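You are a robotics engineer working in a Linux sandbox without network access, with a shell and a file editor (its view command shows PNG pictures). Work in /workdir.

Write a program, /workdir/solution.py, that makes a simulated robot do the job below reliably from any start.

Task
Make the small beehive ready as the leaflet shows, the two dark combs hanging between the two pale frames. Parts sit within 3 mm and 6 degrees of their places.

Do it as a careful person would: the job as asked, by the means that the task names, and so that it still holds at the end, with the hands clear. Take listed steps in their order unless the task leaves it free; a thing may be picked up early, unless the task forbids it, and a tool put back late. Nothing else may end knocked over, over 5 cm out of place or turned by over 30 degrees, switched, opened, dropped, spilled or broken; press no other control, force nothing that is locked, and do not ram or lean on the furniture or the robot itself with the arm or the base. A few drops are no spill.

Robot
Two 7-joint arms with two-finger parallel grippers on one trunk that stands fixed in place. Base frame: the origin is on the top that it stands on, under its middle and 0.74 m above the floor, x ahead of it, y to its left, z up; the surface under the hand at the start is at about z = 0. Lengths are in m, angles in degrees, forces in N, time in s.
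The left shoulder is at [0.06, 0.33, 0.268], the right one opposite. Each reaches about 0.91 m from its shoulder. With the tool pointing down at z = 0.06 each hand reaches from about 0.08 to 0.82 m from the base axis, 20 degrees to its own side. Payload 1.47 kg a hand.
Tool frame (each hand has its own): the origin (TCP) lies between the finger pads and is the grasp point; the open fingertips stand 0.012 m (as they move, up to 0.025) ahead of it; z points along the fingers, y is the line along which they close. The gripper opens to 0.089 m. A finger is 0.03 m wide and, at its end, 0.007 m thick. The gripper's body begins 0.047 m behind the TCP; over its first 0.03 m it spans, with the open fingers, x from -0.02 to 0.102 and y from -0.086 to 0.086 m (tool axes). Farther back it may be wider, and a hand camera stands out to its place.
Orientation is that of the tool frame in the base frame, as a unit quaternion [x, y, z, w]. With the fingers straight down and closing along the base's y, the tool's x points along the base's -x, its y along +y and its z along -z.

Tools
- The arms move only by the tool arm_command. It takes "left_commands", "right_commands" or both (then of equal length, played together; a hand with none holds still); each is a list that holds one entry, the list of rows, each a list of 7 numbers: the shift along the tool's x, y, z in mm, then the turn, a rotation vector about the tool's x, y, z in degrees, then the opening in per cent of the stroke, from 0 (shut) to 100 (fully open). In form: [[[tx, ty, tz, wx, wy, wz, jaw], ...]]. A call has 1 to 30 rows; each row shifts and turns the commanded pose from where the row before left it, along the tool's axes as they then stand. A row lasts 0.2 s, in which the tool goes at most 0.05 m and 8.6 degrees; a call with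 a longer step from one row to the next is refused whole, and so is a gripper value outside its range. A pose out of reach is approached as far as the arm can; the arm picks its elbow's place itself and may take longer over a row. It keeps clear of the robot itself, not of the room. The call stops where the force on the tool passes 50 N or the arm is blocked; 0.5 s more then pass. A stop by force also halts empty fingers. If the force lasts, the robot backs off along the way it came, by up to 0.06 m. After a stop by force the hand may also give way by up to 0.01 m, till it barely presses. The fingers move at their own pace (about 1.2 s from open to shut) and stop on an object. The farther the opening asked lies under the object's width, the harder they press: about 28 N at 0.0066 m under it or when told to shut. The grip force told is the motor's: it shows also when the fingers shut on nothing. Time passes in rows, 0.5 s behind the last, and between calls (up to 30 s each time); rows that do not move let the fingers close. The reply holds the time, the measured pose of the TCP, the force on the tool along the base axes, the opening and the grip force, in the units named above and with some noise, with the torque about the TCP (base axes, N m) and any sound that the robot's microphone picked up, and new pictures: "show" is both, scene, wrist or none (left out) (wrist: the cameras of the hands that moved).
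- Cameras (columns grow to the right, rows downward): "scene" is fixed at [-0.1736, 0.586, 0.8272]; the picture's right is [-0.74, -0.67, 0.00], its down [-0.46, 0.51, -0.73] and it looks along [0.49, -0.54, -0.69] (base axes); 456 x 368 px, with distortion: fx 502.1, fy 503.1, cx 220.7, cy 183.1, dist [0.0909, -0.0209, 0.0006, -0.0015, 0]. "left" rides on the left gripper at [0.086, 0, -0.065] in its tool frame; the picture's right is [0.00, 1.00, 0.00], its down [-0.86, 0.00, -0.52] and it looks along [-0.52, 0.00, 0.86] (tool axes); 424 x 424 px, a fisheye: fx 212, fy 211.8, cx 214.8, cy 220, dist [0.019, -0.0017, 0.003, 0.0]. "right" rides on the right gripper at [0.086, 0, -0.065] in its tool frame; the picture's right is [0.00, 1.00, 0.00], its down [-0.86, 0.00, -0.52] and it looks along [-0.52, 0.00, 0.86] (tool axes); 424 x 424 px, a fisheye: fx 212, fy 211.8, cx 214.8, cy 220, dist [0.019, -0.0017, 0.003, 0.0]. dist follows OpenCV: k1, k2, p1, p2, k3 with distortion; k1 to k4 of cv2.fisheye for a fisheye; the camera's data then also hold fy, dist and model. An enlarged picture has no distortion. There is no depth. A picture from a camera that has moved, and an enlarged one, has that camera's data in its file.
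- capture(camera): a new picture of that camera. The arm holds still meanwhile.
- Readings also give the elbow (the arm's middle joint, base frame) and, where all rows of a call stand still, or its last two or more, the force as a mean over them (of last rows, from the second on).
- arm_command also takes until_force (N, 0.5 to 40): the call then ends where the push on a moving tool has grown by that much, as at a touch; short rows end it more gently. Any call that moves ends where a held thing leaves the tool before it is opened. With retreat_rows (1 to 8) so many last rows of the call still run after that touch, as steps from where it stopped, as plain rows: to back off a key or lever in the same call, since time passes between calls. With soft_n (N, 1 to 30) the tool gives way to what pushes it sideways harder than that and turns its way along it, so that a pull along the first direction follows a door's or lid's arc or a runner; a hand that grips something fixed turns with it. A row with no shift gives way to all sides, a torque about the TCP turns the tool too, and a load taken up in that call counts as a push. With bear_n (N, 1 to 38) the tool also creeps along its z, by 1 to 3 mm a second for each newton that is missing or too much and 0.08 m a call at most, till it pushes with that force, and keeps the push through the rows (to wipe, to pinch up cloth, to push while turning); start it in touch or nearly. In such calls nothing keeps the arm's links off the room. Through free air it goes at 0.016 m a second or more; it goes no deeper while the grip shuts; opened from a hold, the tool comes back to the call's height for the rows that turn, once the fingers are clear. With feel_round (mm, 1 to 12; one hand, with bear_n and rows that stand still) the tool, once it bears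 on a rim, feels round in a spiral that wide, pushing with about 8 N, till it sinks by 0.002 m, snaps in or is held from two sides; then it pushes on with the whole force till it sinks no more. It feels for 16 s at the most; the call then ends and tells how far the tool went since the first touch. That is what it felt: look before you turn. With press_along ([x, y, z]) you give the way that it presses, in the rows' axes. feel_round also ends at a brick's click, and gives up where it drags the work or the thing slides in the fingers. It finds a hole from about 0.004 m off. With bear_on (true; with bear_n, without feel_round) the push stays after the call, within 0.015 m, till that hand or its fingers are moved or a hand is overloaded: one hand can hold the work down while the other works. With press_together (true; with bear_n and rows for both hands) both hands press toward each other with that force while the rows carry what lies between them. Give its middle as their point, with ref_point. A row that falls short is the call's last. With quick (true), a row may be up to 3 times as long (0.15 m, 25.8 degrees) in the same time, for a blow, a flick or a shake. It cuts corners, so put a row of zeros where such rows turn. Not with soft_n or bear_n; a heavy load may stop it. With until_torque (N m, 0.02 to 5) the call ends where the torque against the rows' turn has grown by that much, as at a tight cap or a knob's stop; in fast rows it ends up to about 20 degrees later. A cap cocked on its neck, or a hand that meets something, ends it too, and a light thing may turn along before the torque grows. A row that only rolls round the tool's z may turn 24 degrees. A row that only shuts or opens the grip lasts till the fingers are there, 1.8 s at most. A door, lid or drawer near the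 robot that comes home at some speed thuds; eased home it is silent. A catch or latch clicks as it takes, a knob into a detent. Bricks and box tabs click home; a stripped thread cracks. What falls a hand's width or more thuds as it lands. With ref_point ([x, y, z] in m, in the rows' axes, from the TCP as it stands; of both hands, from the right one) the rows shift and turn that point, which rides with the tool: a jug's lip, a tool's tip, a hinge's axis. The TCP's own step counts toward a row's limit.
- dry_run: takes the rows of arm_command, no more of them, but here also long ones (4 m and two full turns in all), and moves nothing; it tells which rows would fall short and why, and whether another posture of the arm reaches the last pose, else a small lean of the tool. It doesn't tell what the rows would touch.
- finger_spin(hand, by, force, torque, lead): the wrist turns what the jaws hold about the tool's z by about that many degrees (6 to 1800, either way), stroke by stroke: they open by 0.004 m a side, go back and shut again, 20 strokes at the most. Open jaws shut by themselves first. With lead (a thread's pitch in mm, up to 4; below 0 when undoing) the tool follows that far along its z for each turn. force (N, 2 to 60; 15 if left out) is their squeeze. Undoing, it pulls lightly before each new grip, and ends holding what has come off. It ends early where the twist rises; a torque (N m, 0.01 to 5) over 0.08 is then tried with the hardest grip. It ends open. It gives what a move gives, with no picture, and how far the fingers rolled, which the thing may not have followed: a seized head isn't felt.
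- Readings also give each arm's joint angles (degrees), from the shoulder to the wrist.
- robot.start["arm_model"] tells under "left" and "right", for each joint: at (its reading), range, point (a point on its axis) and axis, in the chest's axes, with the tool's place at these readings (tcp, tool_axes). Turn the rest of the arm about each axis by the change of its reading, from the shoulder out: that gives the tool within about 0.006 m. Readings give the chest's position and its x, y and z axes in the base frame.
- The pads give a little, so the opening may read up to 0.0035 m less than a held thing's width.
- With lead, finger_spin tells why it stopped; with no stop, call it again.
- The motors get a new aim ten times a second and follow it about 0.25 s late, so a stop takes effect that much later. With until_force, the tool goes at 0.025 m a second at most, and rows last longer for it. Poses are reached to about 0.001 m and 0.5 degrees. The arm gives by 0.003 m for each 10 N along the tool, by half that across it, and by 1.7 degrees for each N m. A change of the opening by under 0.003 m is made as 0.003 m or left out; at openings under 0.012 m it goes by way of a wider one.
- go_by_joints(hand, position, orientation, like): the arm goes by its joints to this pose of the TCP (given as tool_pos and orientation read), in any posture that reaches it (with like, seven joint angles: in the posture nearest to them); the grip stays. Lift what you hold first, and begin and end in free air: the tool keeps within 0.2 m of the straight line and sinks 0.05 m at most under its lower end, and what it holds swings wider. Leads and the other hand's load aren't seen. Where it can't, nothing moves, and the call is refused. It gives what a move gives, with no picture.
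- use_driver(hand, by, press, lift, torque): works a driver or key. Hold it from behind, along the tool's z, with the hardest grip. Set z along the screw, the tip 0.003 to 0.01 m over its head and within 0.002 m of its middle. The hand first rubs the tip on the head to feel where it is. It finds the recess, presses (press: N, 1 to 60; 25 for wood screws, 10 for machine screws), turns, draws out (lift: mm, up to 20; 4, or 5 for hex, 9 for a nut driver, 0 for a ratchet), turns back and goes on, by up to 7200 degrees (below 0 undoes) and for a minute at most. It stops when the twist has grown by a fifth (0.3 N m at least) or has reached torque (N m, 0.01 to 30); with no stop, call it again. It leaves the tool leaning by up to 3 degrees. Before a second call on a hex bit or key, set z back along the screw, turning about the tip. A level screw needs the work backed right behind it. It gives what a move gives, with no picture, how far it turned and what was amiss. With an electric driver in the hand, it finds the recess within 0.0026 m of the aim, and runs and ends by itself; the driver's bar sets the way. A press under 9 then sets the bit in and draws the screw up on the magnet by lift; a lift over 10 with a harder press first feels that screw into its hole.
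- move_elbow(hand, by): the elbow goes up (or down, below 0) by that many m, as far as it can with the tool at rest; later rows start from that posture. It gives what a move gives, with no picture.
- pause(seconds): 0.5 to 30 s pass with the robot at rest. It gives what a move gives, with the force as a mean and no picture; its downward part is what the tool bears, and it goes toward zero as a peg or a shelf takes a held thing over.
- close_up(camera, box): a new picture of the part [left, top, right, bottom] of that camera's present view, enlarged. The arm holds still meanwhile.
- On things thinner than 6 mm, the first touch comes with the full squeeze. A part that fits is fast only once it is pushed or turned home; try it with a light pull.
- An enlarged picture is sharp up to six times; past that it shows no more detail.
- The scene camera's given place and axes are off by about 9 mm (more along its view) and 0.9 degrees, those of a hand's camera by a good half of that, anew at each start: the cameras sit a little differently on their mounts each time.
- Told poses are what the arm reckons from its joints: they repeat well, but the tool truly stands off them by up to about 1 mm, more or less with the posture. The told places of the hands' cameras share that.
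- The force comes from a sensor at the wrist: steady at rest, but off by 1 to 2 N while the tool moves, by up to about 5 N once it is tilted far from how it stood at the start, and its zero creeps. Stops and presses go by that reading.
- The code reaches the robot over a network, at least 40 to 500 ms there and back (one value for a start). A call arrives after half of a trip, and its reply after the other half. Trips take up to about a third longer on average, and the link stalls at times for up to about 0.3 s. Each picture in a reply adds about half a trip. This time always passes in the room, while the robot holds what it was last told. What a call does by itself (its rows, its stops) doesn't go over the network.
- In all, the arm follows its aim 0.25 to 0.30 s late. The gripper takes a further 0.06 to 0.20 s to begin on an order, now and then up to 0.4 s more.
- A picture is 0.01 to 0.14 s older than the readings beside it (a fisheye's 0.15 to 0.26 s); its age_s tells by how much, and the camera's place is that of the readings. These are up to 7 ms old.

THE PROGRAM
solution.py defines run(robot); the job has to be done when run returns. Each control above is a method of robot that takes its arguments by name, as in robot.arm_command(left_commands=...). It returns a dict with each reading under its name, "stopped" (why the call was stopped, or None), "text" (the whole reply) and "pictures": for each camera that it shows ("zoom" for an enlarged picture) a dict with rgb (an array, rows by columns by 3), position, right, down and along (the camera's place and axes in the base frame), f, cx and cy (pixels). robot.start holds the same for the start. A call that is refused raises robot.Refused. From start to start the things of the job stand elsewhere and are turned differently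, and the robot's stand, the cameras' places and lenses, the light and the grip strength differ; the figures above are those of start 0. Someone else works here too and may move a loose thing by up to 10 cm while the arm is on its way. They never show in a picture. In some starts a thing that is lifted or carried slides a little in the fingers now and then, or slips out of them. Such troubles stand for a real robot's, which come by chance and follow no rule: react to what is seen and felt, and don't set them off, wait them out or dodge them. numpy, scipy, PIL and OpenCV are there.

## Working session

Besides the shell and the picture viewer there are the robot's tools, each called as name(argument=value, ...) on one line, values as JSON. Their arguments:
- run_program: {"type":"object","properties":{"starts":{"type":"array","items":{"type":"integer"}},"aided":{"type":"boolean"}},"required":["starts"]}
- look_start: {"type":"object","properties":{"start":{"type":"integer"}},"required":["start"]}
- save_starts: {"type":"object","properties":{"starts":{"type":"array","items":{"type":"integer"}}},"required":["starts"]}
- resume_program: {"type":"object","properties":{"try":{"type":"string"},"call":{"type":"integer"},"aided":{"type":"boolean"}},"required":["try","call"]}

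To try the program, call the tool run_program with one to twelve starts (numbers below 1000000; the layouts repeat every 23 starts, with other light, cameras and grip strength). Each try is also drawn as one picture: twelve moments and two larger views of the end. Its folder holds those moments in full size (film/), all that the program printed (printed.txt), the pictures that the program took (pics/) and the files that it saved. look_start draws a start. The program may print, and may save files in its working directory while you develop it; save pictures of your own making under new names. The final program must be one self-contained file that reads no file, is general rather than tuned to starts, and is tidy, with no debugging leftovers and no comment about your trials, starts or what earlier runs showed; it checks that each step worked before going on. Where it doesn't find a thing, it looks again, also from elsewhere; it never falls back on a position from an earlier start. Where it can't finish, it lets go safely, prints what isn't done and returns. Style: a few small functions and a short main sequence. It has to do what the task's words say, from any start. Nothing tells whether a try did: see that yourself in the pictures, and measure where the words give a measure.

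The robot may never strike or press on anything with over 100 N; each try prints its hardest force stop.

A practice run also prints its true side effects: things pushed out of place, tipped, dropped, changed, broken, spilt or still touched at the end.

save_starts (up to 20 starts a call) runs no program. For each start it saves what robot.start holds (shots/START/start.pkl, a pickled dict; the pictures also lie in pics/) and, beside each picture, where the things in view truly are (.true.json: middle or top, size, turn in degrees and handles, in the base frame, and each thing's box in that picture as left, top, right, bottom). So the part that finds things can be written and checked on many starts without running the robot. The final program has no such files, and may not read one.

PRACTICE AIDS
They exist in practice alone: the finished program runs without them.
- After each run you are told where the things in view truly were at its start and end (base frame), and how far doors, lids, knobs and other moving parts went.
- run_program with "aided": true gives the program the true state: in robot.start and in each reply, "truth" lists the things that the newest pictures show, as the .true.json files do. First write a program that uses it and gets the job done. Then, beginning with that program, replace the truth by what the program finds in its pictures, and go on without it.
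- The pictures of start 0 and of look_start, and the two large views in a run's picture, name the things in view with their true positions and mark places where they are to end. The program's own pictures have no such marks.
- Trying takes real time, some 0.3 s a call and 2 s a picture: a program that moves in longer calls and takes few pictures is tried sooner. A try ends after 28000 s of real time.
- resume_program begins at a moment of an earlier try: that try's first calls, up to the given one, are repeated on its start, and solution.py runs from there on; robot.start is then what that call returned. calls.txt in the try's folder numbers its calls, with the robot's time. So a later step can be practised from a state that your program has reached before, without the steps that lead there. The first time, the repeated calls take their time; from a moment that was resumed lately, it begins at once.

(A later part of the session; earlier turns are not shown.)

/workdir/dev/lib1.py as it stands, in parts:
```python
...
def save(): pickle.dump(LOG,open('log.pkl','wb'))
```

run_program(starts=[212,213,214,215,216,217,218,219,220,222,223,225], aided=false)

```text
start 212: the program ran to its end; ended at 942 s after 536 calls; force stops 0; side effects: none; picture: runs/037_start212/film.png
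truly, at the start (base frame, m): hive box middle [0.349, -0.192, 0.06], turned 91.0 degrees; foundation frame middle [0.294, 0.038, 0.062], turned -86.0 degrees; comb frame middle [0.288, 0.118, 0.062], turned -86.0 degrees; comb frame middle [0.297, -0.001, 0.062], turned -86.0 degrees; foundation frame middle [0.291, 0.078, 0.062], turned -86.0 degrees; queen excluder middle [0.284, 0.166, 0.061], turned -86.0 degrees; entrance slide middle [0.489, 0.157, 0.005], turned -71.0 degrees; feeder trough middle [0.415, 0.001, 0.049], turned -9.0 degrees; cork float middle [0.104, -0.042, 0.045], turned 49.0 degrees; cork float middle [0.382, 0.313, 0.045], turned -97.0 degrees; crown board middle [0.273, -0.48, 0.012], turned -88.0 degrees; queen cage middle [0.32, -0.682, 0.035], turned 169.0 degrees; feed bung middle [0.151, -0.472, 0.01], turned 8.0 degrees; hive roof middle [0.448, -0.58, 0.029], turned -88.0 degrees; frame holder middle [0.289, 0.098, 0.051], turned -86.0 degrees; leaflet middle [0.615, -0.161, 0.133], turned -78.0 degrees
truly, at the end (base frame, m): hive box middle [0.349, -0.192, 0.06], turned 91.0 degrees; foundation frame middle [0.335, -0.277, 0.066], turned 90.0 degrees; comb frame middle [0.335, -0.241, 0.066], turned 90.0 degrees; comb frame middle [0.335, -0.205, 0.066], turned -89.0 degrees; foundation frame middle [0.333, -0.169, 0.066], turned 90.0 degrees; queen excluder middle [0.334, -0.143, 0.061], turned 91.0 degrees; entrance slide middle [0.413, -0.231, 0.042], turned 90.0 degrees; feeder trough middle [0.333, -0.11, 0.061], turned 90.0 degrees; cork float middle [0.358, -0.109, 0.061], turned 90.0 degrees; cork float middle [0.31, -0.109, 0.061], turned 0.0 degrees; crown board middle [0.334, -0.192, 0.124], turned 90.0 degrees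; queen cage middle [0.334, -0.222, 0.106], turned 108.0 degrees; feed bung middle [0.333, -0.11, 0.123], turned 163.0 degrees; hive roof middle [0.334, -0.192, 0.135], turned -90.0 degrees; cage holder middle [0.268, -0.673, 0.025], turned -82.0 degrees

start 213: the program ran to its end; ended at 925 s after 559 calls; force stops 0; side effects: none; picture: runs/037_start213/film.png
truly, at the start (base frame, m): hive box middle [0.217, 0.088, 0.06], turned -103.0 degrees; foundation frame middle [0.291, 0.305, 0.062], turned -92.0 degrees; comb frame middle [0.294, 0.385, 0.062], turned -92.0 degrees; comb frame middle [0.29, 0.265, 0.062], turned -92.0 degrees; foundation frame middle [0.293, 0.345, 0.062], turned -92.0 degrees; queen excluder middle [0.295, 0.433, 0.061], turned -92.0 degrees; entrance slide middle [0.183, 0.403, 0.005], turned 57.0 degrees; feeder trough middle [0.209, 0.593, 0.049], turned 175.0 degrees; cork float middle [0.419, 0.119, 0.045], turned -28.0 degrees; cork float middle [0.35, 0.534, 0.045], turned -101.0 degrees; crown board middle [0.291, -0.19, 0.012], turned -91.0 degrees; queen cage middle [0.266, -0.419, 0.027], turned -60.0 degrees; feed bung middle [0.113, -0.133, 0.01], turned 141.0 degrees; hive roof middle [0.453, -0.215, 0.029], turned 90.0 degrees; leaflet middle [0.665, 0.116, 0.133], turned -91.0 degrees; frame holder middle [0.293, 0.365, 0.051], turned -92.0 degrees
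truly, at the end (base frame, m): hive box middle [0.217, 0.088, 0.06], turned -103.0 degrees; foundation frame middle [0.226, 0.063, 0.066], turned -103.0 degrees; comb frame middle [0.234, 0.098, 0.066], turned -103.0 degrees; comb frame middle [0.242, 0.133, 0.066], turned -103.0 degrees; foundation frame middle [0.25, 0.167, 0.066], turned -103.0 degrees; feeder trough middle [0.212, 0.004, 0.061], turned -103.0 degrees; cork float middle [0.19, 0.009, 0.061], turned 76.0 degrees; crown board middle [0.231, 0.085, 0.124], turned -103.0 degrees; feed bung middle [0.211, 0.007, 0.123], turned 126.0 degrees; hive roof middle [0.232, 0.085, 0.135], turned -104.0 degrees; cherry jar middle [0.265, -1.04, 0.041], turned -10.0 degrees

start 214: the program ran to its end; ended at 1674 s after 918 calls; force stops 0; side effects: none; picture: runs/037_start214/film.png
truly, at the start (base frame, m): hive box middle [0.314, 0.2, 0.06], turned -164.0 degrees; foundation frame middle [0.28, 0.42, 0.062], turned -90.0 degrees; comb frame middle [0.28, 0.5, 0.062], turned -90.0 degrees; comb frame middle [0.28, 0.38, 0.062], turned -90.0 degrees; foundation frame middle [0.28, 0.46, 0.062], turned -90.0 degrees; queen excluder middle [0.28, 0.548, 0.061], turned -90.0 degrees; entrance slide middle [0.174, 0.472, 0.005], turned -176.0 degrees; feeder trough middle [0.412, 0.416, 0.049], turned -11.0 degrees; cork float middle [0.484, 0.596, 0.045], turned 93.0 degrees; cork float middle [0.502, 0.367, 0.045], turned -124.0 degrees; crown board middle [0.271, -0.065, 0.012], turned -91.0 degrees; queen cage middle [0.054, 0.079, 0.027], turned -138.0 degrees; feed bung middle [0.365, -0.347, 0.01], turned -174.0 degrees; hive roof middle [0.47, -0.11, 0.029], turned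 -103.0 degrees; frame holder middle [0.28, 0.48, 0.051], turned -90.0 degrees; leaflet middle [0.672, 0.304, 0.133], turned -83.0 degrees
truly, at the end (base frame, m): hive box middle [0.314, 0.2, 0.06], turned -164.0 degrees; crown board middle [0.318, 0.186, 0.124], turned -164.0 degrees; queen cage middle [0.347, 0.195, 0.106], turned -91.0 degrees; feed bung middle [0.24, 0.164, 0.123], turned 52.0 degrees; hive roof middle [0.318, 0.186, 0.135], turned -165.0 degrees; cherry jar middle [0.265, -0.94, 0.041], turned -10.0 degrees; boiler thermometer middle [0.39, -0.98, 0.102], turned -90.0 degrees; cherry jar middle [0.265, -1.03, 0.041], turned -50.0 degrees
comb: it slipped out of the fingers
crown board: it would not go in
roof: it is not where it was

start 215: the program ran to its end; ended at 930 s after 558 calls; force stops 0; side effects: none; picture: runs/037_start215/film.png
truly, at the start (base frame, m): hive box middle [0.278, -0.025, 0.06], turned 4.0 degrees; foundation frame middle [0.29, 0.199, 0.062], turned -103.0 degrees; comb frame middle [0.308, 0.277, 0.062], turned -103.0 degrees; comb frame middle [0.282, 0.16, 0.062], turned -103.0 degrees; foundation frame middle [0.299, 0.238, 0.062], turned -103.0 degrees; queen excluder middle [0.319, 0.323, 0.061], turned -103.0 degrees; entrance slide middle [0.329, 0.485, 0.005], turned -140.0 degrees; feeder trough middle [0.224, 0.48, 0.049], turned -54.0 degrees; cork float middle [0.473, -0.006, 0.045], turned -124.0 degrees; cork float middle [0.465, 0.204, 0.045], turned -60.0 degrees; crown board middle [0.287, -0.286, 0.012], turned -89.0 degrees; queen cage middle [0.108, -0.446, 0.027], turned 50.0 degrees; feed bung middle [0.117, -0.216, 0.01], turned -89.0 degrees; hive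 roof middle [0.468, -0.302, 0.029], turned -90.0 degrees; frame holder middle [0.304, 0.257, 0.051], turned -103.0 degrees; leaflet middle [0.643, 0.099, 0.133], turned -89.0 degrees
truly, at the end (base frame, m): hive box middle [0.277, -0.025, 0.06], turned 4.0 degrees; foundation frame middle [0.191, -0.017, 0.066], turned 4.0 degrees; comb frame middle [0.264, -0.012, 0.066], turned -176.0 degrees; comb frame middle [0.227, -0.015, 0.066], turned -176.0 degrees; foundation frame middle [0.299, -0.008, 0.066], turned 4.0 degrees; queen excluder middle [0.324, -0.007, 0.061], turned -176.0 degrees; entrance slide middle [0.242, -0.091, 0.042], turned 4.0 degrees; feeder trough middle [0.357, -0.005, 0.061], turned -176.0 degrees; cork float middle [0.355, 0.02, 0.061], turned -85.0 degrees; cork float middle [0.36, -0.031, 0.061], turned 5.0 degrees; crown board middle [0.277, -0.011, 0.124], turned 4.0 degrees; feed bung middle [0.359, -0.005, 0.123], turned -85.0 degrees; hive roof middle [0.276, -0.009, 0.135], turned -176.0 degrees

start 216: the program ran to its end; ended at 905 s after 550 calls; force stops 0; side effects: none; picture: runs/037_start216/film.png
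truly, at the start (base frame, m): hive box middle [0.262, -0.207, 0.06], turned 90.0 degrees; foundation frame middle [0.146, 0.012, 0.062], turned -97.0 degrees; comb frame middle [0.156, 0.091, 0.062], turned -97.0 degrees; comb frame middle [0.142, -0.028, 0.062], turned -97.0 degrees; foundation frame middle [0.151, 0.052, 0.062], turned -97.0 degrees; queen excluder middle [0.161, 0.139, 0.061], turned -97.0 degrees; entrance slide middle [0.51, 0.05, 0.005], turned 37.0 degrees; feeder trough middle [0.396, 0.025, 0.049], turned 21.0 degrees; cork float middle [0.473, -0.156, 0.045], turned -108.0 degrees; cork float middle [0.268, 0.267, 0.045], turned 87.0 degrees; crown board middle [0.194, -0.466, 0.012], turned -91.0 degrees; queen cage middle [0.124, -0.615, 0.027], turned -68.0 degrees; feed bung middle [0.411, -0.696, 0.01], turned 55.0 degrees; hive roof middle [0.498, -0.488, 0.029], turned -89.0 degrees; leaflet middle [0.674, -0.074, 0.133], turned -100.0 degrees; cage holder middle [0.282, -0.645, 0.025], turned -90.0 degrees
truly, at the end (base frame, m): hive box middle [0.263, -0.207, 0.06], turned 89.0 degrees; foundation frame middle [0.247, -0.291, 0.066], turned -91.0 degrees; comb frame middle [0.25, -0.219, 0.066], turned 89.0 degrees; comb frame middle [0.249, -0.256, 0.066], turned -91.0 degrees; foundation frame middle [0.25, -0.184, 0.066], turned -91.0 degrees; queen excluder middle [0.251, -0.159, 0.061], turned 90.0 degrees; entrance slide middle [0.326, -0.249, 0.042], turned 89.0 degrees; feeder trough middle [0.25, -0.127, 0.061], turned 89.0 degrees; cork float middle [0.225, -0.127, 0.061], turned 179.0 degrees; cork float middle [0.275, -0.127, 0.061], turned 179.0 degrees; crown board middle [0.249, -0.206, 0.124], turned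 89.0 degrees; queen cage middle [0.247, -0.237, 0.106], turned 22.0 degrees; hive roof middle [0.25, -0.207, 0.135], turned 89.0 degrees; cage holder middle [0.282, -0.645, 0.025], turned -90.0 degrees

start 217: the program ran to its end; ended at 973 s after 606 calls; force stops 0; side effects: none; picture: runs/037_start217/film.png
truly, at the start (base frame, m): hive box middle [0.345, -0.215, 0.06], turned -170.0 degrees; foundation frame middle [0.213, 0.004, 0.062], turned -74.0 degrees; comb frame middle [0.191, 0.081, 0.062], turned -74.0 degrees; comb frame middle [0.224, -0.035, 0.062], turned -74.0 degrees; foundation frame middle [0.202, 0.042, 0.062], turned -74.0 degrees; queen excluder middle [0.178, 0.127, 0.061], turned -74.0 degrees; entrance slide middle [0.464, 0.229, 0.005], turned -141.0 degrees; feeder trough middle [0.46, 0.022, 0.049], turned -176.0 degrees; cork float middle [0.475, -0.071, 0.045], turned 99.0 degrees; cork float middle [0.175, 0.281, 0.045], turned 47.0 degrees; crown board middle [0.275, -0.49, 0.012], turned -90.0 degrees; queen cage middle [0.242, -0.67, 0.027], turned -75.0 degrees; feed bung middle [0.11, -0.518, 0.01], turned 7.0 degrees; hive roof middle [0.447, -0.528, 0.029], turned -86.0 degrees; frame holder middle [0.197, 0.061, 0.051], turned -74.0 degrees; leaflet middle [0.689, -0.191, 0.133], turned -90.0 degrees
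truly, at the end (base frame, m): hive box middle [0.345, -0.215, 0.06], turned -170.0 degrees; foundation frame middle [0.43, -0.214, 0.066], turned -171.0 degrees; comb frame middle [0.395, -0.221, 0.066], turned -171.0 degrees; comb frame middle [0.359, -0.226, 0.066], turned -170.0 degrees; foundation frame middle [0.324, -0.234, 0.066], turned 10.0 degrees; queen excluder middle [0.3, -0.236, 0.061], turned -170.0 degrees; entrance slide middle [0.373, -0.146, 0.042], turned -171.0 degrees; feeder trough middle [0.267, -0.243, 0.061], turned 9.0 degrees; cork float middle [0.271, -0.269, 0.061], turned -171.0 degrees; cork float middle [0.263, -0.217, 0.061], turned -171.0 degrees; crown board middle [0.347, -0.229, 0.124], turned -171.0 degrees; queen cage middle [0.378, -0.225, 0.106], turned 114.0 degrees; feed bung middle [0.267, -0.242, 0.123], turned 72.0 degrees; hive roof middle [0.347, -0.229, 0.135], turned 10.0 degrees; cage holder middle [0.282, -0.645, 0.025], turned -90.0 degrees
comb: it slid in the fingers
entrance slide: it slid in the fingers
crown board: it slid in the fingers

start 218: the program ran to its end; ended at 1013 s after 588 calls; force stops 0; side effects: none; picture: runs/037_start218/film.png
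truly, at the start (base frame, m): hive box middle [0.328, 0.115, 0.06], turned -13.0 degrees; foundation frame middle [0.268, 0.317, 0.062], turned -77.0 degrees; comb frame middle [0.25, 0.395, 0.062], turned -77.0 degrees; comb frame middle [0.276, 0.278, 0.062], turned -77.0 degrees; foundation frame middle [0.259, 0.356, 0.062], turned -77.0 degrees; queen excluder middle [0.24, 0.442, 0.061], turned -77.0 degrees; entrance slide middle [0.371, 0.559, 0.005], turned -12.0 degrees; feeder trough middle [0.409, 0.471, 0.049], turned 93.0 degrees; cork float middle [0.463, 0.355, 0.045], turned -109.0 degrees; cork float middle [0.471, 0.285, 0.045], turned 59.0 degrees; crown board middle [0.281, -0.172, 0.012], turned -90.0 degrees; queen cage middle [0.359, -0.406, 0.027], turned 88.0 degrees; feed bung middle [0.126, -0.064, 0.01], turned 168.0 degrees; hive roof middle [0.518, -0.157, 0.029], turned -168.0 degrees; frame holder middle [0.255, 0.376, 0.051], turned -77.0 degrees
truly, at the end (base frame, m): hive box middle [0.328, 0.115, 0.06], turned -13.0 degrees; foundation frame middle [0.248, 0.148, 0.066], turned 167.0 degrees; comb frame middle [0.318, 0.132, 0.066], turned -13.0 degrees; comb frame middle [0.284, 0.14, 0.066], turned -13.0 degrees; foundation frame middle [0.355, 0.125, 0.066], turned -13.0 degrees; entrance slide middle [0.276, 0.061, 0.042], turned -13.0 degrees; feeder trough middle [0.411, 0.111, 0.061], turned 167.0 degrees; cork float middle [0.417, 0.137, 0.061], turned -103.0 degrees; crown board middle [0.332, 0.129, 0.124], turned -13.0 degrees; feed bung middle [0.412, 0.112, 0.123], turned 153.0 degrees; hive roof middle [0.332, 0.128, 0.135], turned 167.0 degrees; cherry jar middle [0.265, -1.04, 0.041], turned -10.0 degrees
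float: it is not where it was

start 219: the program ran to its end; ended at 884 s after 542 calls; force stops 0; side effects: none; picture: runs/037_start219/film.png
truly, at the start (base frame, m): hive box middle [0.246, 0.094, 0.06], turned -28.0 degrees; foundation frame middle [0.335, 0.336, 0.062], turned -87.0 degrees; comb frame middle [0.331, 0.416, 0.062], turned -87.0 degrees; comb frame middle [0.337, 0.296, 0.062], turned -87.0 degrees; foundation frame middle [0.333, 0.376, 0.062], turned -87.0 degrees; queen excluder middle [0.329, 0.464, 0.061], turned -87.0 degrees; entrance slide middle [0.305, 0.586, 0.005], turned -132.0 degrees; feeder trough middle [0.467, 0.09, 0.049], turned 143.0 degrees; cork float middle [0.167, 0.438, 0.045], turned -81.0 degrees; cork float middle [0.475, 0.488, 0.045], turned 148.0 degrees; crown board middle [0.275, -0.19, 0.012], turned -90.0 degrees; queen cage middle [0.116, -0.216, 0.027], turned 128.0 degrees; feed bung middle [0.27, -0.41, 0.01], turned -114.0 degrees; hive roof middle [0.457, -0.209, 0.029], turned -100.0 degrees; frame holder middle [0.332, 0.396, 0.051], turned -87.0 degrees; leaflet middle [0.649, 0.236, 0.133], turned -89.0 degrees
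truly, at the end (base frame, m): hive box middle [0.244, 0.092, 0.06], turned -27.0 degrees; foundation frame middle [0.175, 0.144, 0.066], turned -27.0 degrees; comb frame middle [0.24, 0.111, 0.066], turned -27.0 degrees; comb frame middle [0.207, 0.128, 0.066], turned -27.0 degrees; foundation frame middle [0.271, 0.095, 0.066], turned -27.0 degrees; entrance slide middle [0.179, 0.053, 0.042], turned -27.0 degrees; feeder trough middle [0.324, 0.068, 0.061], turned 153.0 degrees; cork float middle [0.312, 0.045, 0.061], turned -117.0 degrees; crown board middle [0.249, 0.104, 0.124], turned -27.0 degrees; queen cage middle [0.22, 0.118, 0.106], turned -72.0 degrees; hive roof middle [0.251, 0.106, 0.135], turned 153.0 degrees; cherry jar middle [0.265, -1.04, 0.041], turned -10.0 degrees

start 220: the program ran to its end; ended at 825 s after 541 calls; force stops 0; side effects: none; picture: runs/037_start220/film.png
truly, at the start (base frame, m): hive box middle [0.248, 0.117, 0.06], turned 25.0 degrees; foundation frame middle [0.274, 0.362, 0.062], turned -73.0 degrees; comb frame middle [0.25, 0.439, 0.062], turned -73.0 degrees; comb frame middle [0.285, 0.324, 0.062], turned -73.0 degrees; foundation frame middle [0.262, 0.401, 0.062], turned -73.0 degrees; queen excluder middle [0.236, 0.485, 0.061], turned -73.0 degrees; entrance slide middle [0.53, 0.446, 0.005], turned 165.0 degrees; feeder trough middle [0.461, 0.342, 0.049], turned -14.0 degrees; cork float middle [0.437, 0.625, 0.045], turned 128.0 degrees; cork float middle [0.566, 0.536, 0.045], turned -16.0 degrees; crown board middle [0.285, -0.186, 0.012], turned -83.0 degrees; queen cage middle [0.154, -0.081, 0.027], turned -46.0 degrees; feed bung middle [0.166, -0.192, 0.01],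 turned 112.0 degrees; hive roof middle [0.466, -0.198, 0.029], turned -86.0 degrees; frame holder middle [0.256, 0.42, 0.051], turned -73.0 degrees; leaflet middle [0.672, 0.176, 0.133], turned -89.0 degrees
truly, at the end (base frame, m): hive box middle [0.248, 0.117, 0.06], turned 25.0 degrees; comb frame middle [0.197, 0.109, 0.066], turned -155.0 degrees; feeder trough middle [0.315, 0.165, 0.061], turned -155.0 degrees; cork float middle [0.326, 0.142, 0.061], turned 25.0 degrees; crown board middle [0.242, 0.13, 0.124], turned 25.0 degrees; feed bung middle [0.316, 0.163, 0.123], turned -45.0 degrees; hive roof middle [0.241, 0.132, 0.135], turned -155.0 degrees; cherry jar middle [0.265, -1.04, 0.041], turned -10.0 degrees

start 222: the program ran to its end; ended at 898 s after 566 calls; force stops 0; side effects: none; picture: runs/037_start222/film.png
truly, at the start (base frame, m): hive box middle [0.261, -0.145, 0.06], turned -10.0 degrees; foundation frame middle [0.258, 0.06, 0.062], turned -85.0 degrees; comb frame middle [0.251, 0.14, 0.062], turned -85.0 degrees; comb frame middle [0.261, 0.021, 0.062], turned -85.0 degrees; foundation frame middle [0.255, 0.1, 0.062], turned -85.0 degrees; queen excluder middle [0.247, 0.188, 0.061], turned -85.0 degrees; entrance slide middle [0.217, 0.322, 0.005], turned -85.0 degrees; feeder trough middle [0.393, 0.041, 0.049], turned -171.0 degrees; cork float middle [0.067, 0.124, 0.045], turned 75.0 degrees; cork float middle [0.392, 0.261, 0.045], turned -87.0 degrees; crown board middle [0.218, -0.439, 0.012], turned -88.0 degrees; queen cage middle [0.244, -0.65, 0.027], turned 4.0 degrees; feed bung middle [0.017, -0.526, 0.01], turned -41.0 degrees; hive roof middle [0.422, -0.513, 0.029],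 turned 77.0 degrees; leaflet middle [0.586, -0.06, 0.133], turned -79.0 degrees; frame holder middle [0.253, 0.12, 0.051], turned -85.0 degrees
truly, at the end (base frame, m): hive box middle [0.261, -0.145, 0.06], turned -10.0 degrees; foundation frame middle [0.287, -0.134, 0.066], turned 170.0 degrees; comb frame middle [0.251, -0.129, 0.066], turned -10.0 degrees; comb frame middle [0.215, -0.122, 0.066], turned -10.0 degrees; foundation frame middle [0.181, -0.116, 0.066], turned -10.0 degrees; queen excluder middle [0.311, -0.139, 0.061], turned -10.0 degrees; entrance slide middle [0.211, -0.2, 0.042], turned -10.0 degrees; feeder trough middle [0.344, -0.145, 0.061], turned 170.0 degrees; cork float middle [0.34, -0.171, 0.061], turned -10.0 degrees; cork float middle [0.348, -0.121, 0.061], turned -100.0 degrees; crown board middle [0.264, -0.13, 0.124], turned -10.0 degrees; queen cage middle [0.233, -0.124, 0.106], turned -33.0 degrees; hive roof middle [0.263, -0.13, 0.135], turned -10.0 degrees; cage holder middle [0.232, -0.595, 0.025], turned -90.0 degrees

start 223: the program ran to its end; ended at 999 s after 560 calls; force stops 0; side effects: none; picture: runs/037_start223/film.png
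truly, at the start (base frame, m): hive box middle [0.321, -0.017, 0.06], turned -1.0 degrees; foundation frame middle [0.243, 0.16, 0.062], turned -82.0 degrees; comb frame middle [0.231, 0.239, 0.062], turned -82.0 degrees; comb frame middle [0.249, 0.12, 0.062], turned -82.0 degrees; foundation frame middle [0.237, 0.199, 0.062], turned -82.0 degrees; queen excluder middle [0.224, 0.286, 0.061], turned -82.0 degrees; entrance slide middle [0.459, 0.131, 0.005], turned 41.0 degrees; feeder trough middle [0.326, 0.457, 0.049], turned 46.0 degrees; cork float middle [0.438, 0.255, 0.045], turned -157.0 degrees; cork float middle [0.355, 0.368, 0.045], turned -90.0 degrees; crown board middle [0.263, -0.266, 0.012], turned -87.0 degrees; queen cage middle [0.177, -0.527, 0.027], turned 155.0 degrees; feed bung middle [0.178, -0.443, 0.01], turned 110.0 degrees; hive roof middle [0.538, -0.327, 0.029], turned -168.0 degrees; frame holder middle [0.234, 0.219, 0.051], turned -82.0 degrees; leaflet middle [0.615, 0.059, 0.133], turned -89.0 degrees
truly, at the end (base frame, m): hive box middle [0.321, -0.017, 0.06], turned -1.0 degrees; foundation frame middle [0.236, 0.0, 0.066], turned 179.0 degrees; comb frame middle [0.272, -0.001, 0.066], turned 179.0 degrees; entrance slide middle [0.279, -0.079, 0.042], turned -1.0 degrees; feeder trough middle [0.402, -0.005, 0.061], turned -1.0 degrees; crown board middle [0.321, -0.003, 0.124], turned -1.0 degrees; hive roof middle [0.321, -0.003, 0.135], turned 179.0 degrees

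start 225: the program ran to its end; ended at 1131 s after 601 calls; force stops 0; side effects: none; picture: runs/037_start225/film.png
truly, at the start (base frame, m): hive box middle [0.337, -0.234, 0.06], turned -9.0 degrees; foundation frame middle [0.257, -0.036, 0.062], turned -93.0 degrees; comb frame middle [0.261, 0.044, 0.062], turned -93.0 degrees; comb frame middle [0.255, -0.076, 0.062], turned -93.0 degrees; foundation frame middle [0.259, 0.004, 0.062], turned -93.0 degrees; queen excluder middle [0.264, 0.092, 0.061], turned -93.0 degrees; entrance slide middle [0.271, 0.207, 0.005], turned -64.0 degrees; feeder trough middle [0.414, 0.037, 0.049], turned 18.0 degrees; cork float middle [0.091, -0.156, 0.045], turned 56.0 degrees; cork float middle [0.084, -0.041, 0.045], turned -86.0 degrees; crown board middle [0.079, -0.492, 0.012], turned -4.0 degrees; queen cage middle [0.168, -0.376, 0.027], turned -99.0 degrees; feed bung middle [0.273, -0.752, 0.01], turned 143.0 degrees; hive roof middle [0.405, -0.607, 0.029], turned 89.0 degrees; frame holder middle [0.26, 0.024, 0.051], turned -93.0 degrees; cage holder middle [0.232, -0.695, 0.025], turned -90.0 degrees
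truly, at the end (base frame, m): hive box middle [0.337, -0.234, 0.06], turned -9.0 degrees; foundation frame middle [0.361, -0.224, 0.066], turned -9.0 degrees; comb frame middle [0.29, -0.212, 0.066], turned -9.0 degrees; comb frame middle [0.327, -0.218, 0.066], turned -9.0 degrees; foundation frame middle [0.255, -0.205, 0.066], turned -9.0 degrees; queen excluder middle [0.386, -0.228, 0.061], turned -9.0 degrees; entrance slide middle [0.287, -0.29, 0.042], turned -9.0 degrees; feeder trough middle [0.419, -0.232, 0.061], turned -9.0 degrees; cork float middle [0.415, -0.259, 0.061], turned -98.0 degrees; cork float middle [0.424, -0.207, 0.061], turned -9.0 degrees; crown board middle [0.338, -0.22, 0.124], turned -9.0 degrees; queen cage middle [0.306, -0.217, 0.106], turned 38.0 degrees; feed bung middle [0.418, -0.233, 0.123], turned -48.0 degrees; hive roof middle [0.339, -0.221, 0.135], turned 171.0 degrees; cage holder middle [0.232, -0.695, 0.025], turned -90.0 degrees
crown board: it slid in the fingers
```

```bash
cd /workdir/runs; ls 037_start214 037_start214/film; ls 037_start214/pics | wc -l; ls 037_start214/pics | tail -8; cat 037_start214/printed.txt; head -c 600 037_start214/calls.txt
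```

```text
037_start214:
calls.txt
film
film.png
pics
printed.txt
solution.py

037_start214/film:
00_0s.png
01_36s.png
02_92s.png
03_156s.png
04_249s.png
05_344s.png
06_556s.png
07_771s.png
08_1013s.png
09_1184s.png
10_1459s.png
11_1674s.png
382
958_right.json
958_right.png
961_right.json
961_right.png
965_right.json
965_right.png
975_zoom.json
975_zoom.png
comb: it slipped out of the fingers
crown board: it would not go in
roof: it is not where it was
1 1.2 s arm_command
2 2.2 s arm_command
3 4.4 s go_by_joints
4 6.5 s go_by_joints
5 11.6 s go_by_joints
6 12.8 s pause
7 13.0 s capture
8 14.6 s go_by_joints
9 15.8 s pause
10 16.0 s capture
11 18.0 s go_by_joints
12 19.1 s pause
13 19.3 s capture
14 21.9 s go_by_joints
15 23.1 s pause
16 23.2 s capture
17 25.6 s go_by_joints
18 26.8 s pause
19 27.0 s capture
20 29.6 s go_by_joints
21 32.1 s go_by_joints
22 34.4 s go_by_joints
23 35.6 s pause
24 35.8 s capture
25 37.4 s go_by_joints
26 38.5 s pause
27 38.7 s capture
28 40.6 s go_by_joints
29 41.8 s pause
30 41.9 s capture
31 43.8 s go_by_joint
```

View /workdir/runs/037_start214/film.png

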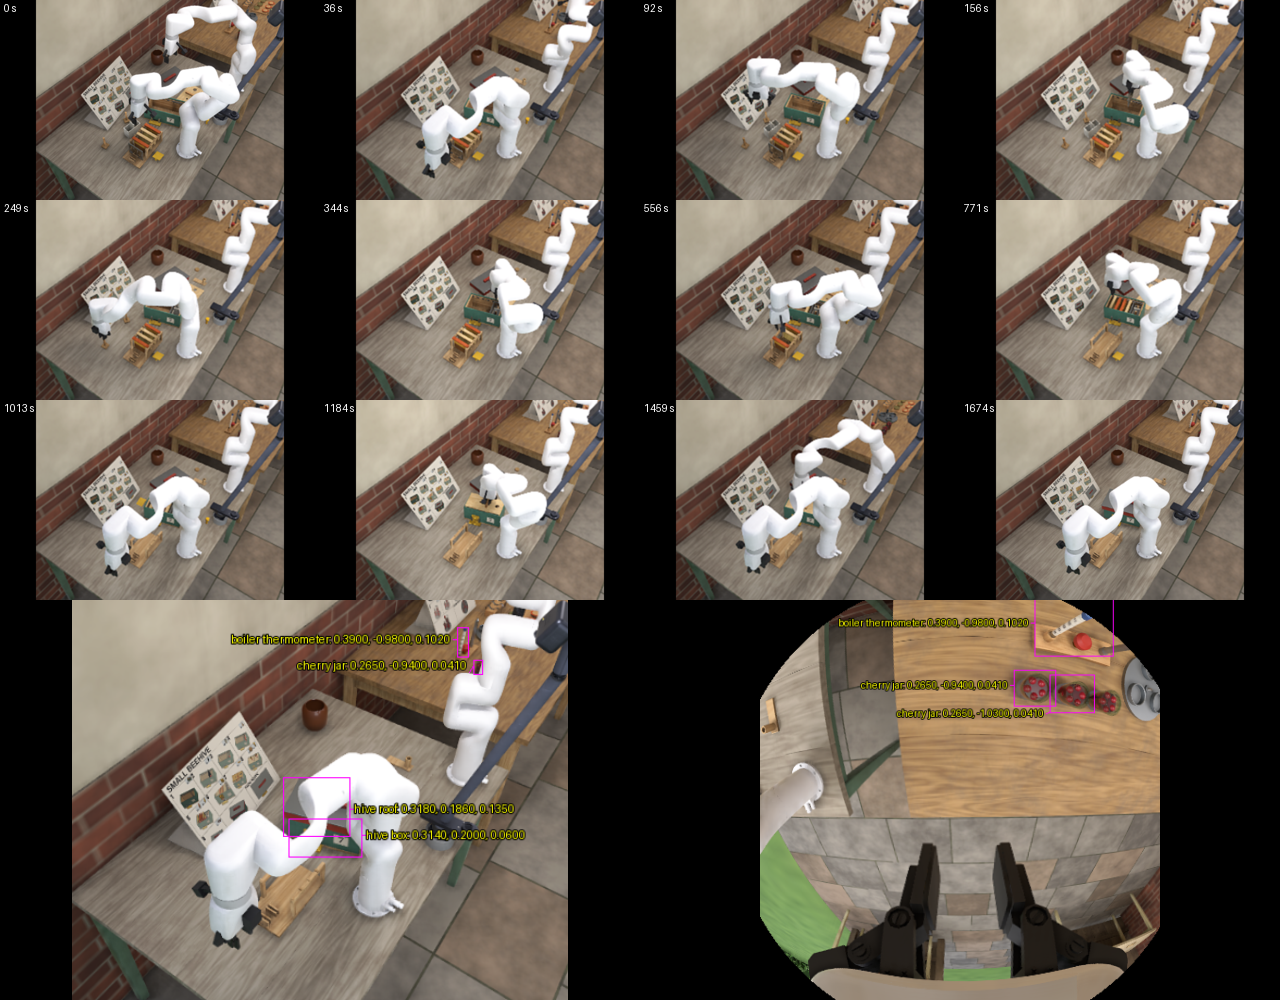

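```bash
cd /workdir/dev; cat > chk.py <<'E'
import glob,sys,json,re,numpy as np,cv2
from PIL import Image
run=sys.argv[1]; back=int(sys.argv[2]); over=dict(map(lambda s:map(int,s.split(':')),sys.argv[3:]))
ims=[]
for d in sorted(glob.glob('/workdir/runs/%s_start*'%run)):
    s=int(d.split('start')[1])
    fs=sorted(glob.glob(d+'/pics/*.png'),key=lambda f:int(f.split('/')[-1].split('_')[0]))
    f=fs[-over.get(s,back)]; im=cv2.resize(np.array(Image.open(f).convert('RGB')),(400,400),interpolation=cv2.INTER_AREA)
    cv2.putText(im,'%d %s'%(s,f.split('/')[-1][:-4]),(4,16),0,0.55,(255,255,0),2); ims.append(im)
W=np.zeros((1200,1600,3),np.uint8)
for n,i in enumerate(ims): W[n//4*400:n//4*400+400,n%4*400:n%4*400+400]=i
Image.fromarray(W).save('/workdir/pics/a.png')
E
python3 chk.py 037 29; for d in ../runs/037_*; do echo -n "$(ls $d/pics/*.png | wc -l) "; done
```

```text
112 115 191 114 112 123 126 112 112 115 114 121 
```

View /workdir/pics/a.png

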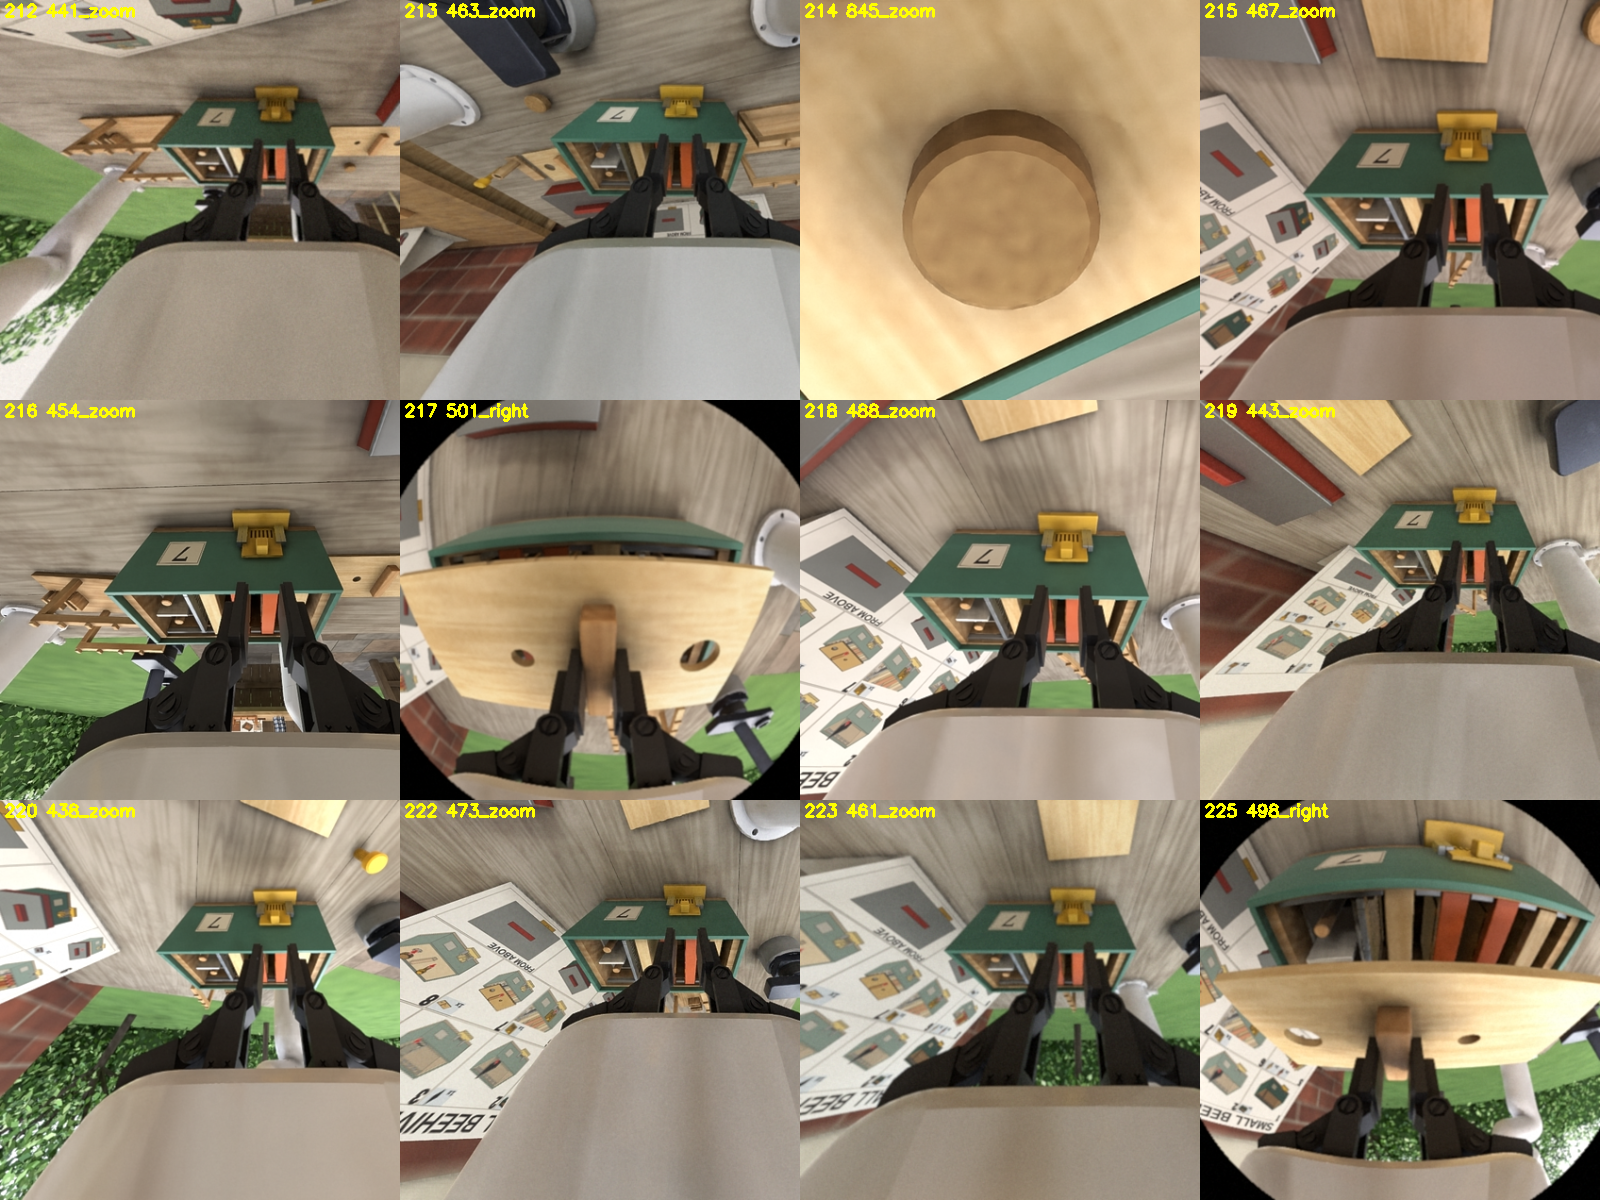

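```bash
cd /workdir/dev; python3 chk.py 037 8 214:21; cp ../pics/a.png ../pics/b.png; cat > seq.py <<'E'
import glob,sys,numpy as np,cv2
from PIL import Image
d='/workdir/runs/%s_start%s'%tuple(sys.argv[1:3]); a,b,st=map(int,sys.argv[3:6]); S=int(sys.argv[6]) if len(sys.argv)>6 else 200
calls={int(l.split()[0]):l.split()[1] for l in open(d+'/calls.txt') if l[0].isdigit()}
fs=sorted(glob.glob(d+'/pics/*.png'),key=lambda f:int(f.split('/')[-1].split('_')[0]))
ims=[]
for i,f in list(enumerate(fs))[a:b:st]:
    im=cv2.resize(np.array(Image.open(f).convert('RGB')),(S,S),interpolation=cv2.INTER_AREA); n=int(f.split('/')[-1].split('_')[0])
    cv2.putText(im,'%d #%d %s'%(i,n,calls.get(n,'')),(2,12),0,0.42,(255,255,0),1); ims.append(im)
C=1600//S; W=np.zeros((S*((len(ims)+C-1)//C),1600,3),np.uint8)
for n,i in enumerate(ims): W[n//C*S:n//C*S+S,n%C*S:n%C*S+S]=i
Image.fromarray(W).save('/workdir/pics/a.png')
E
python3 seq.py 037 214 52 156 2
```

```text
(no output)
```

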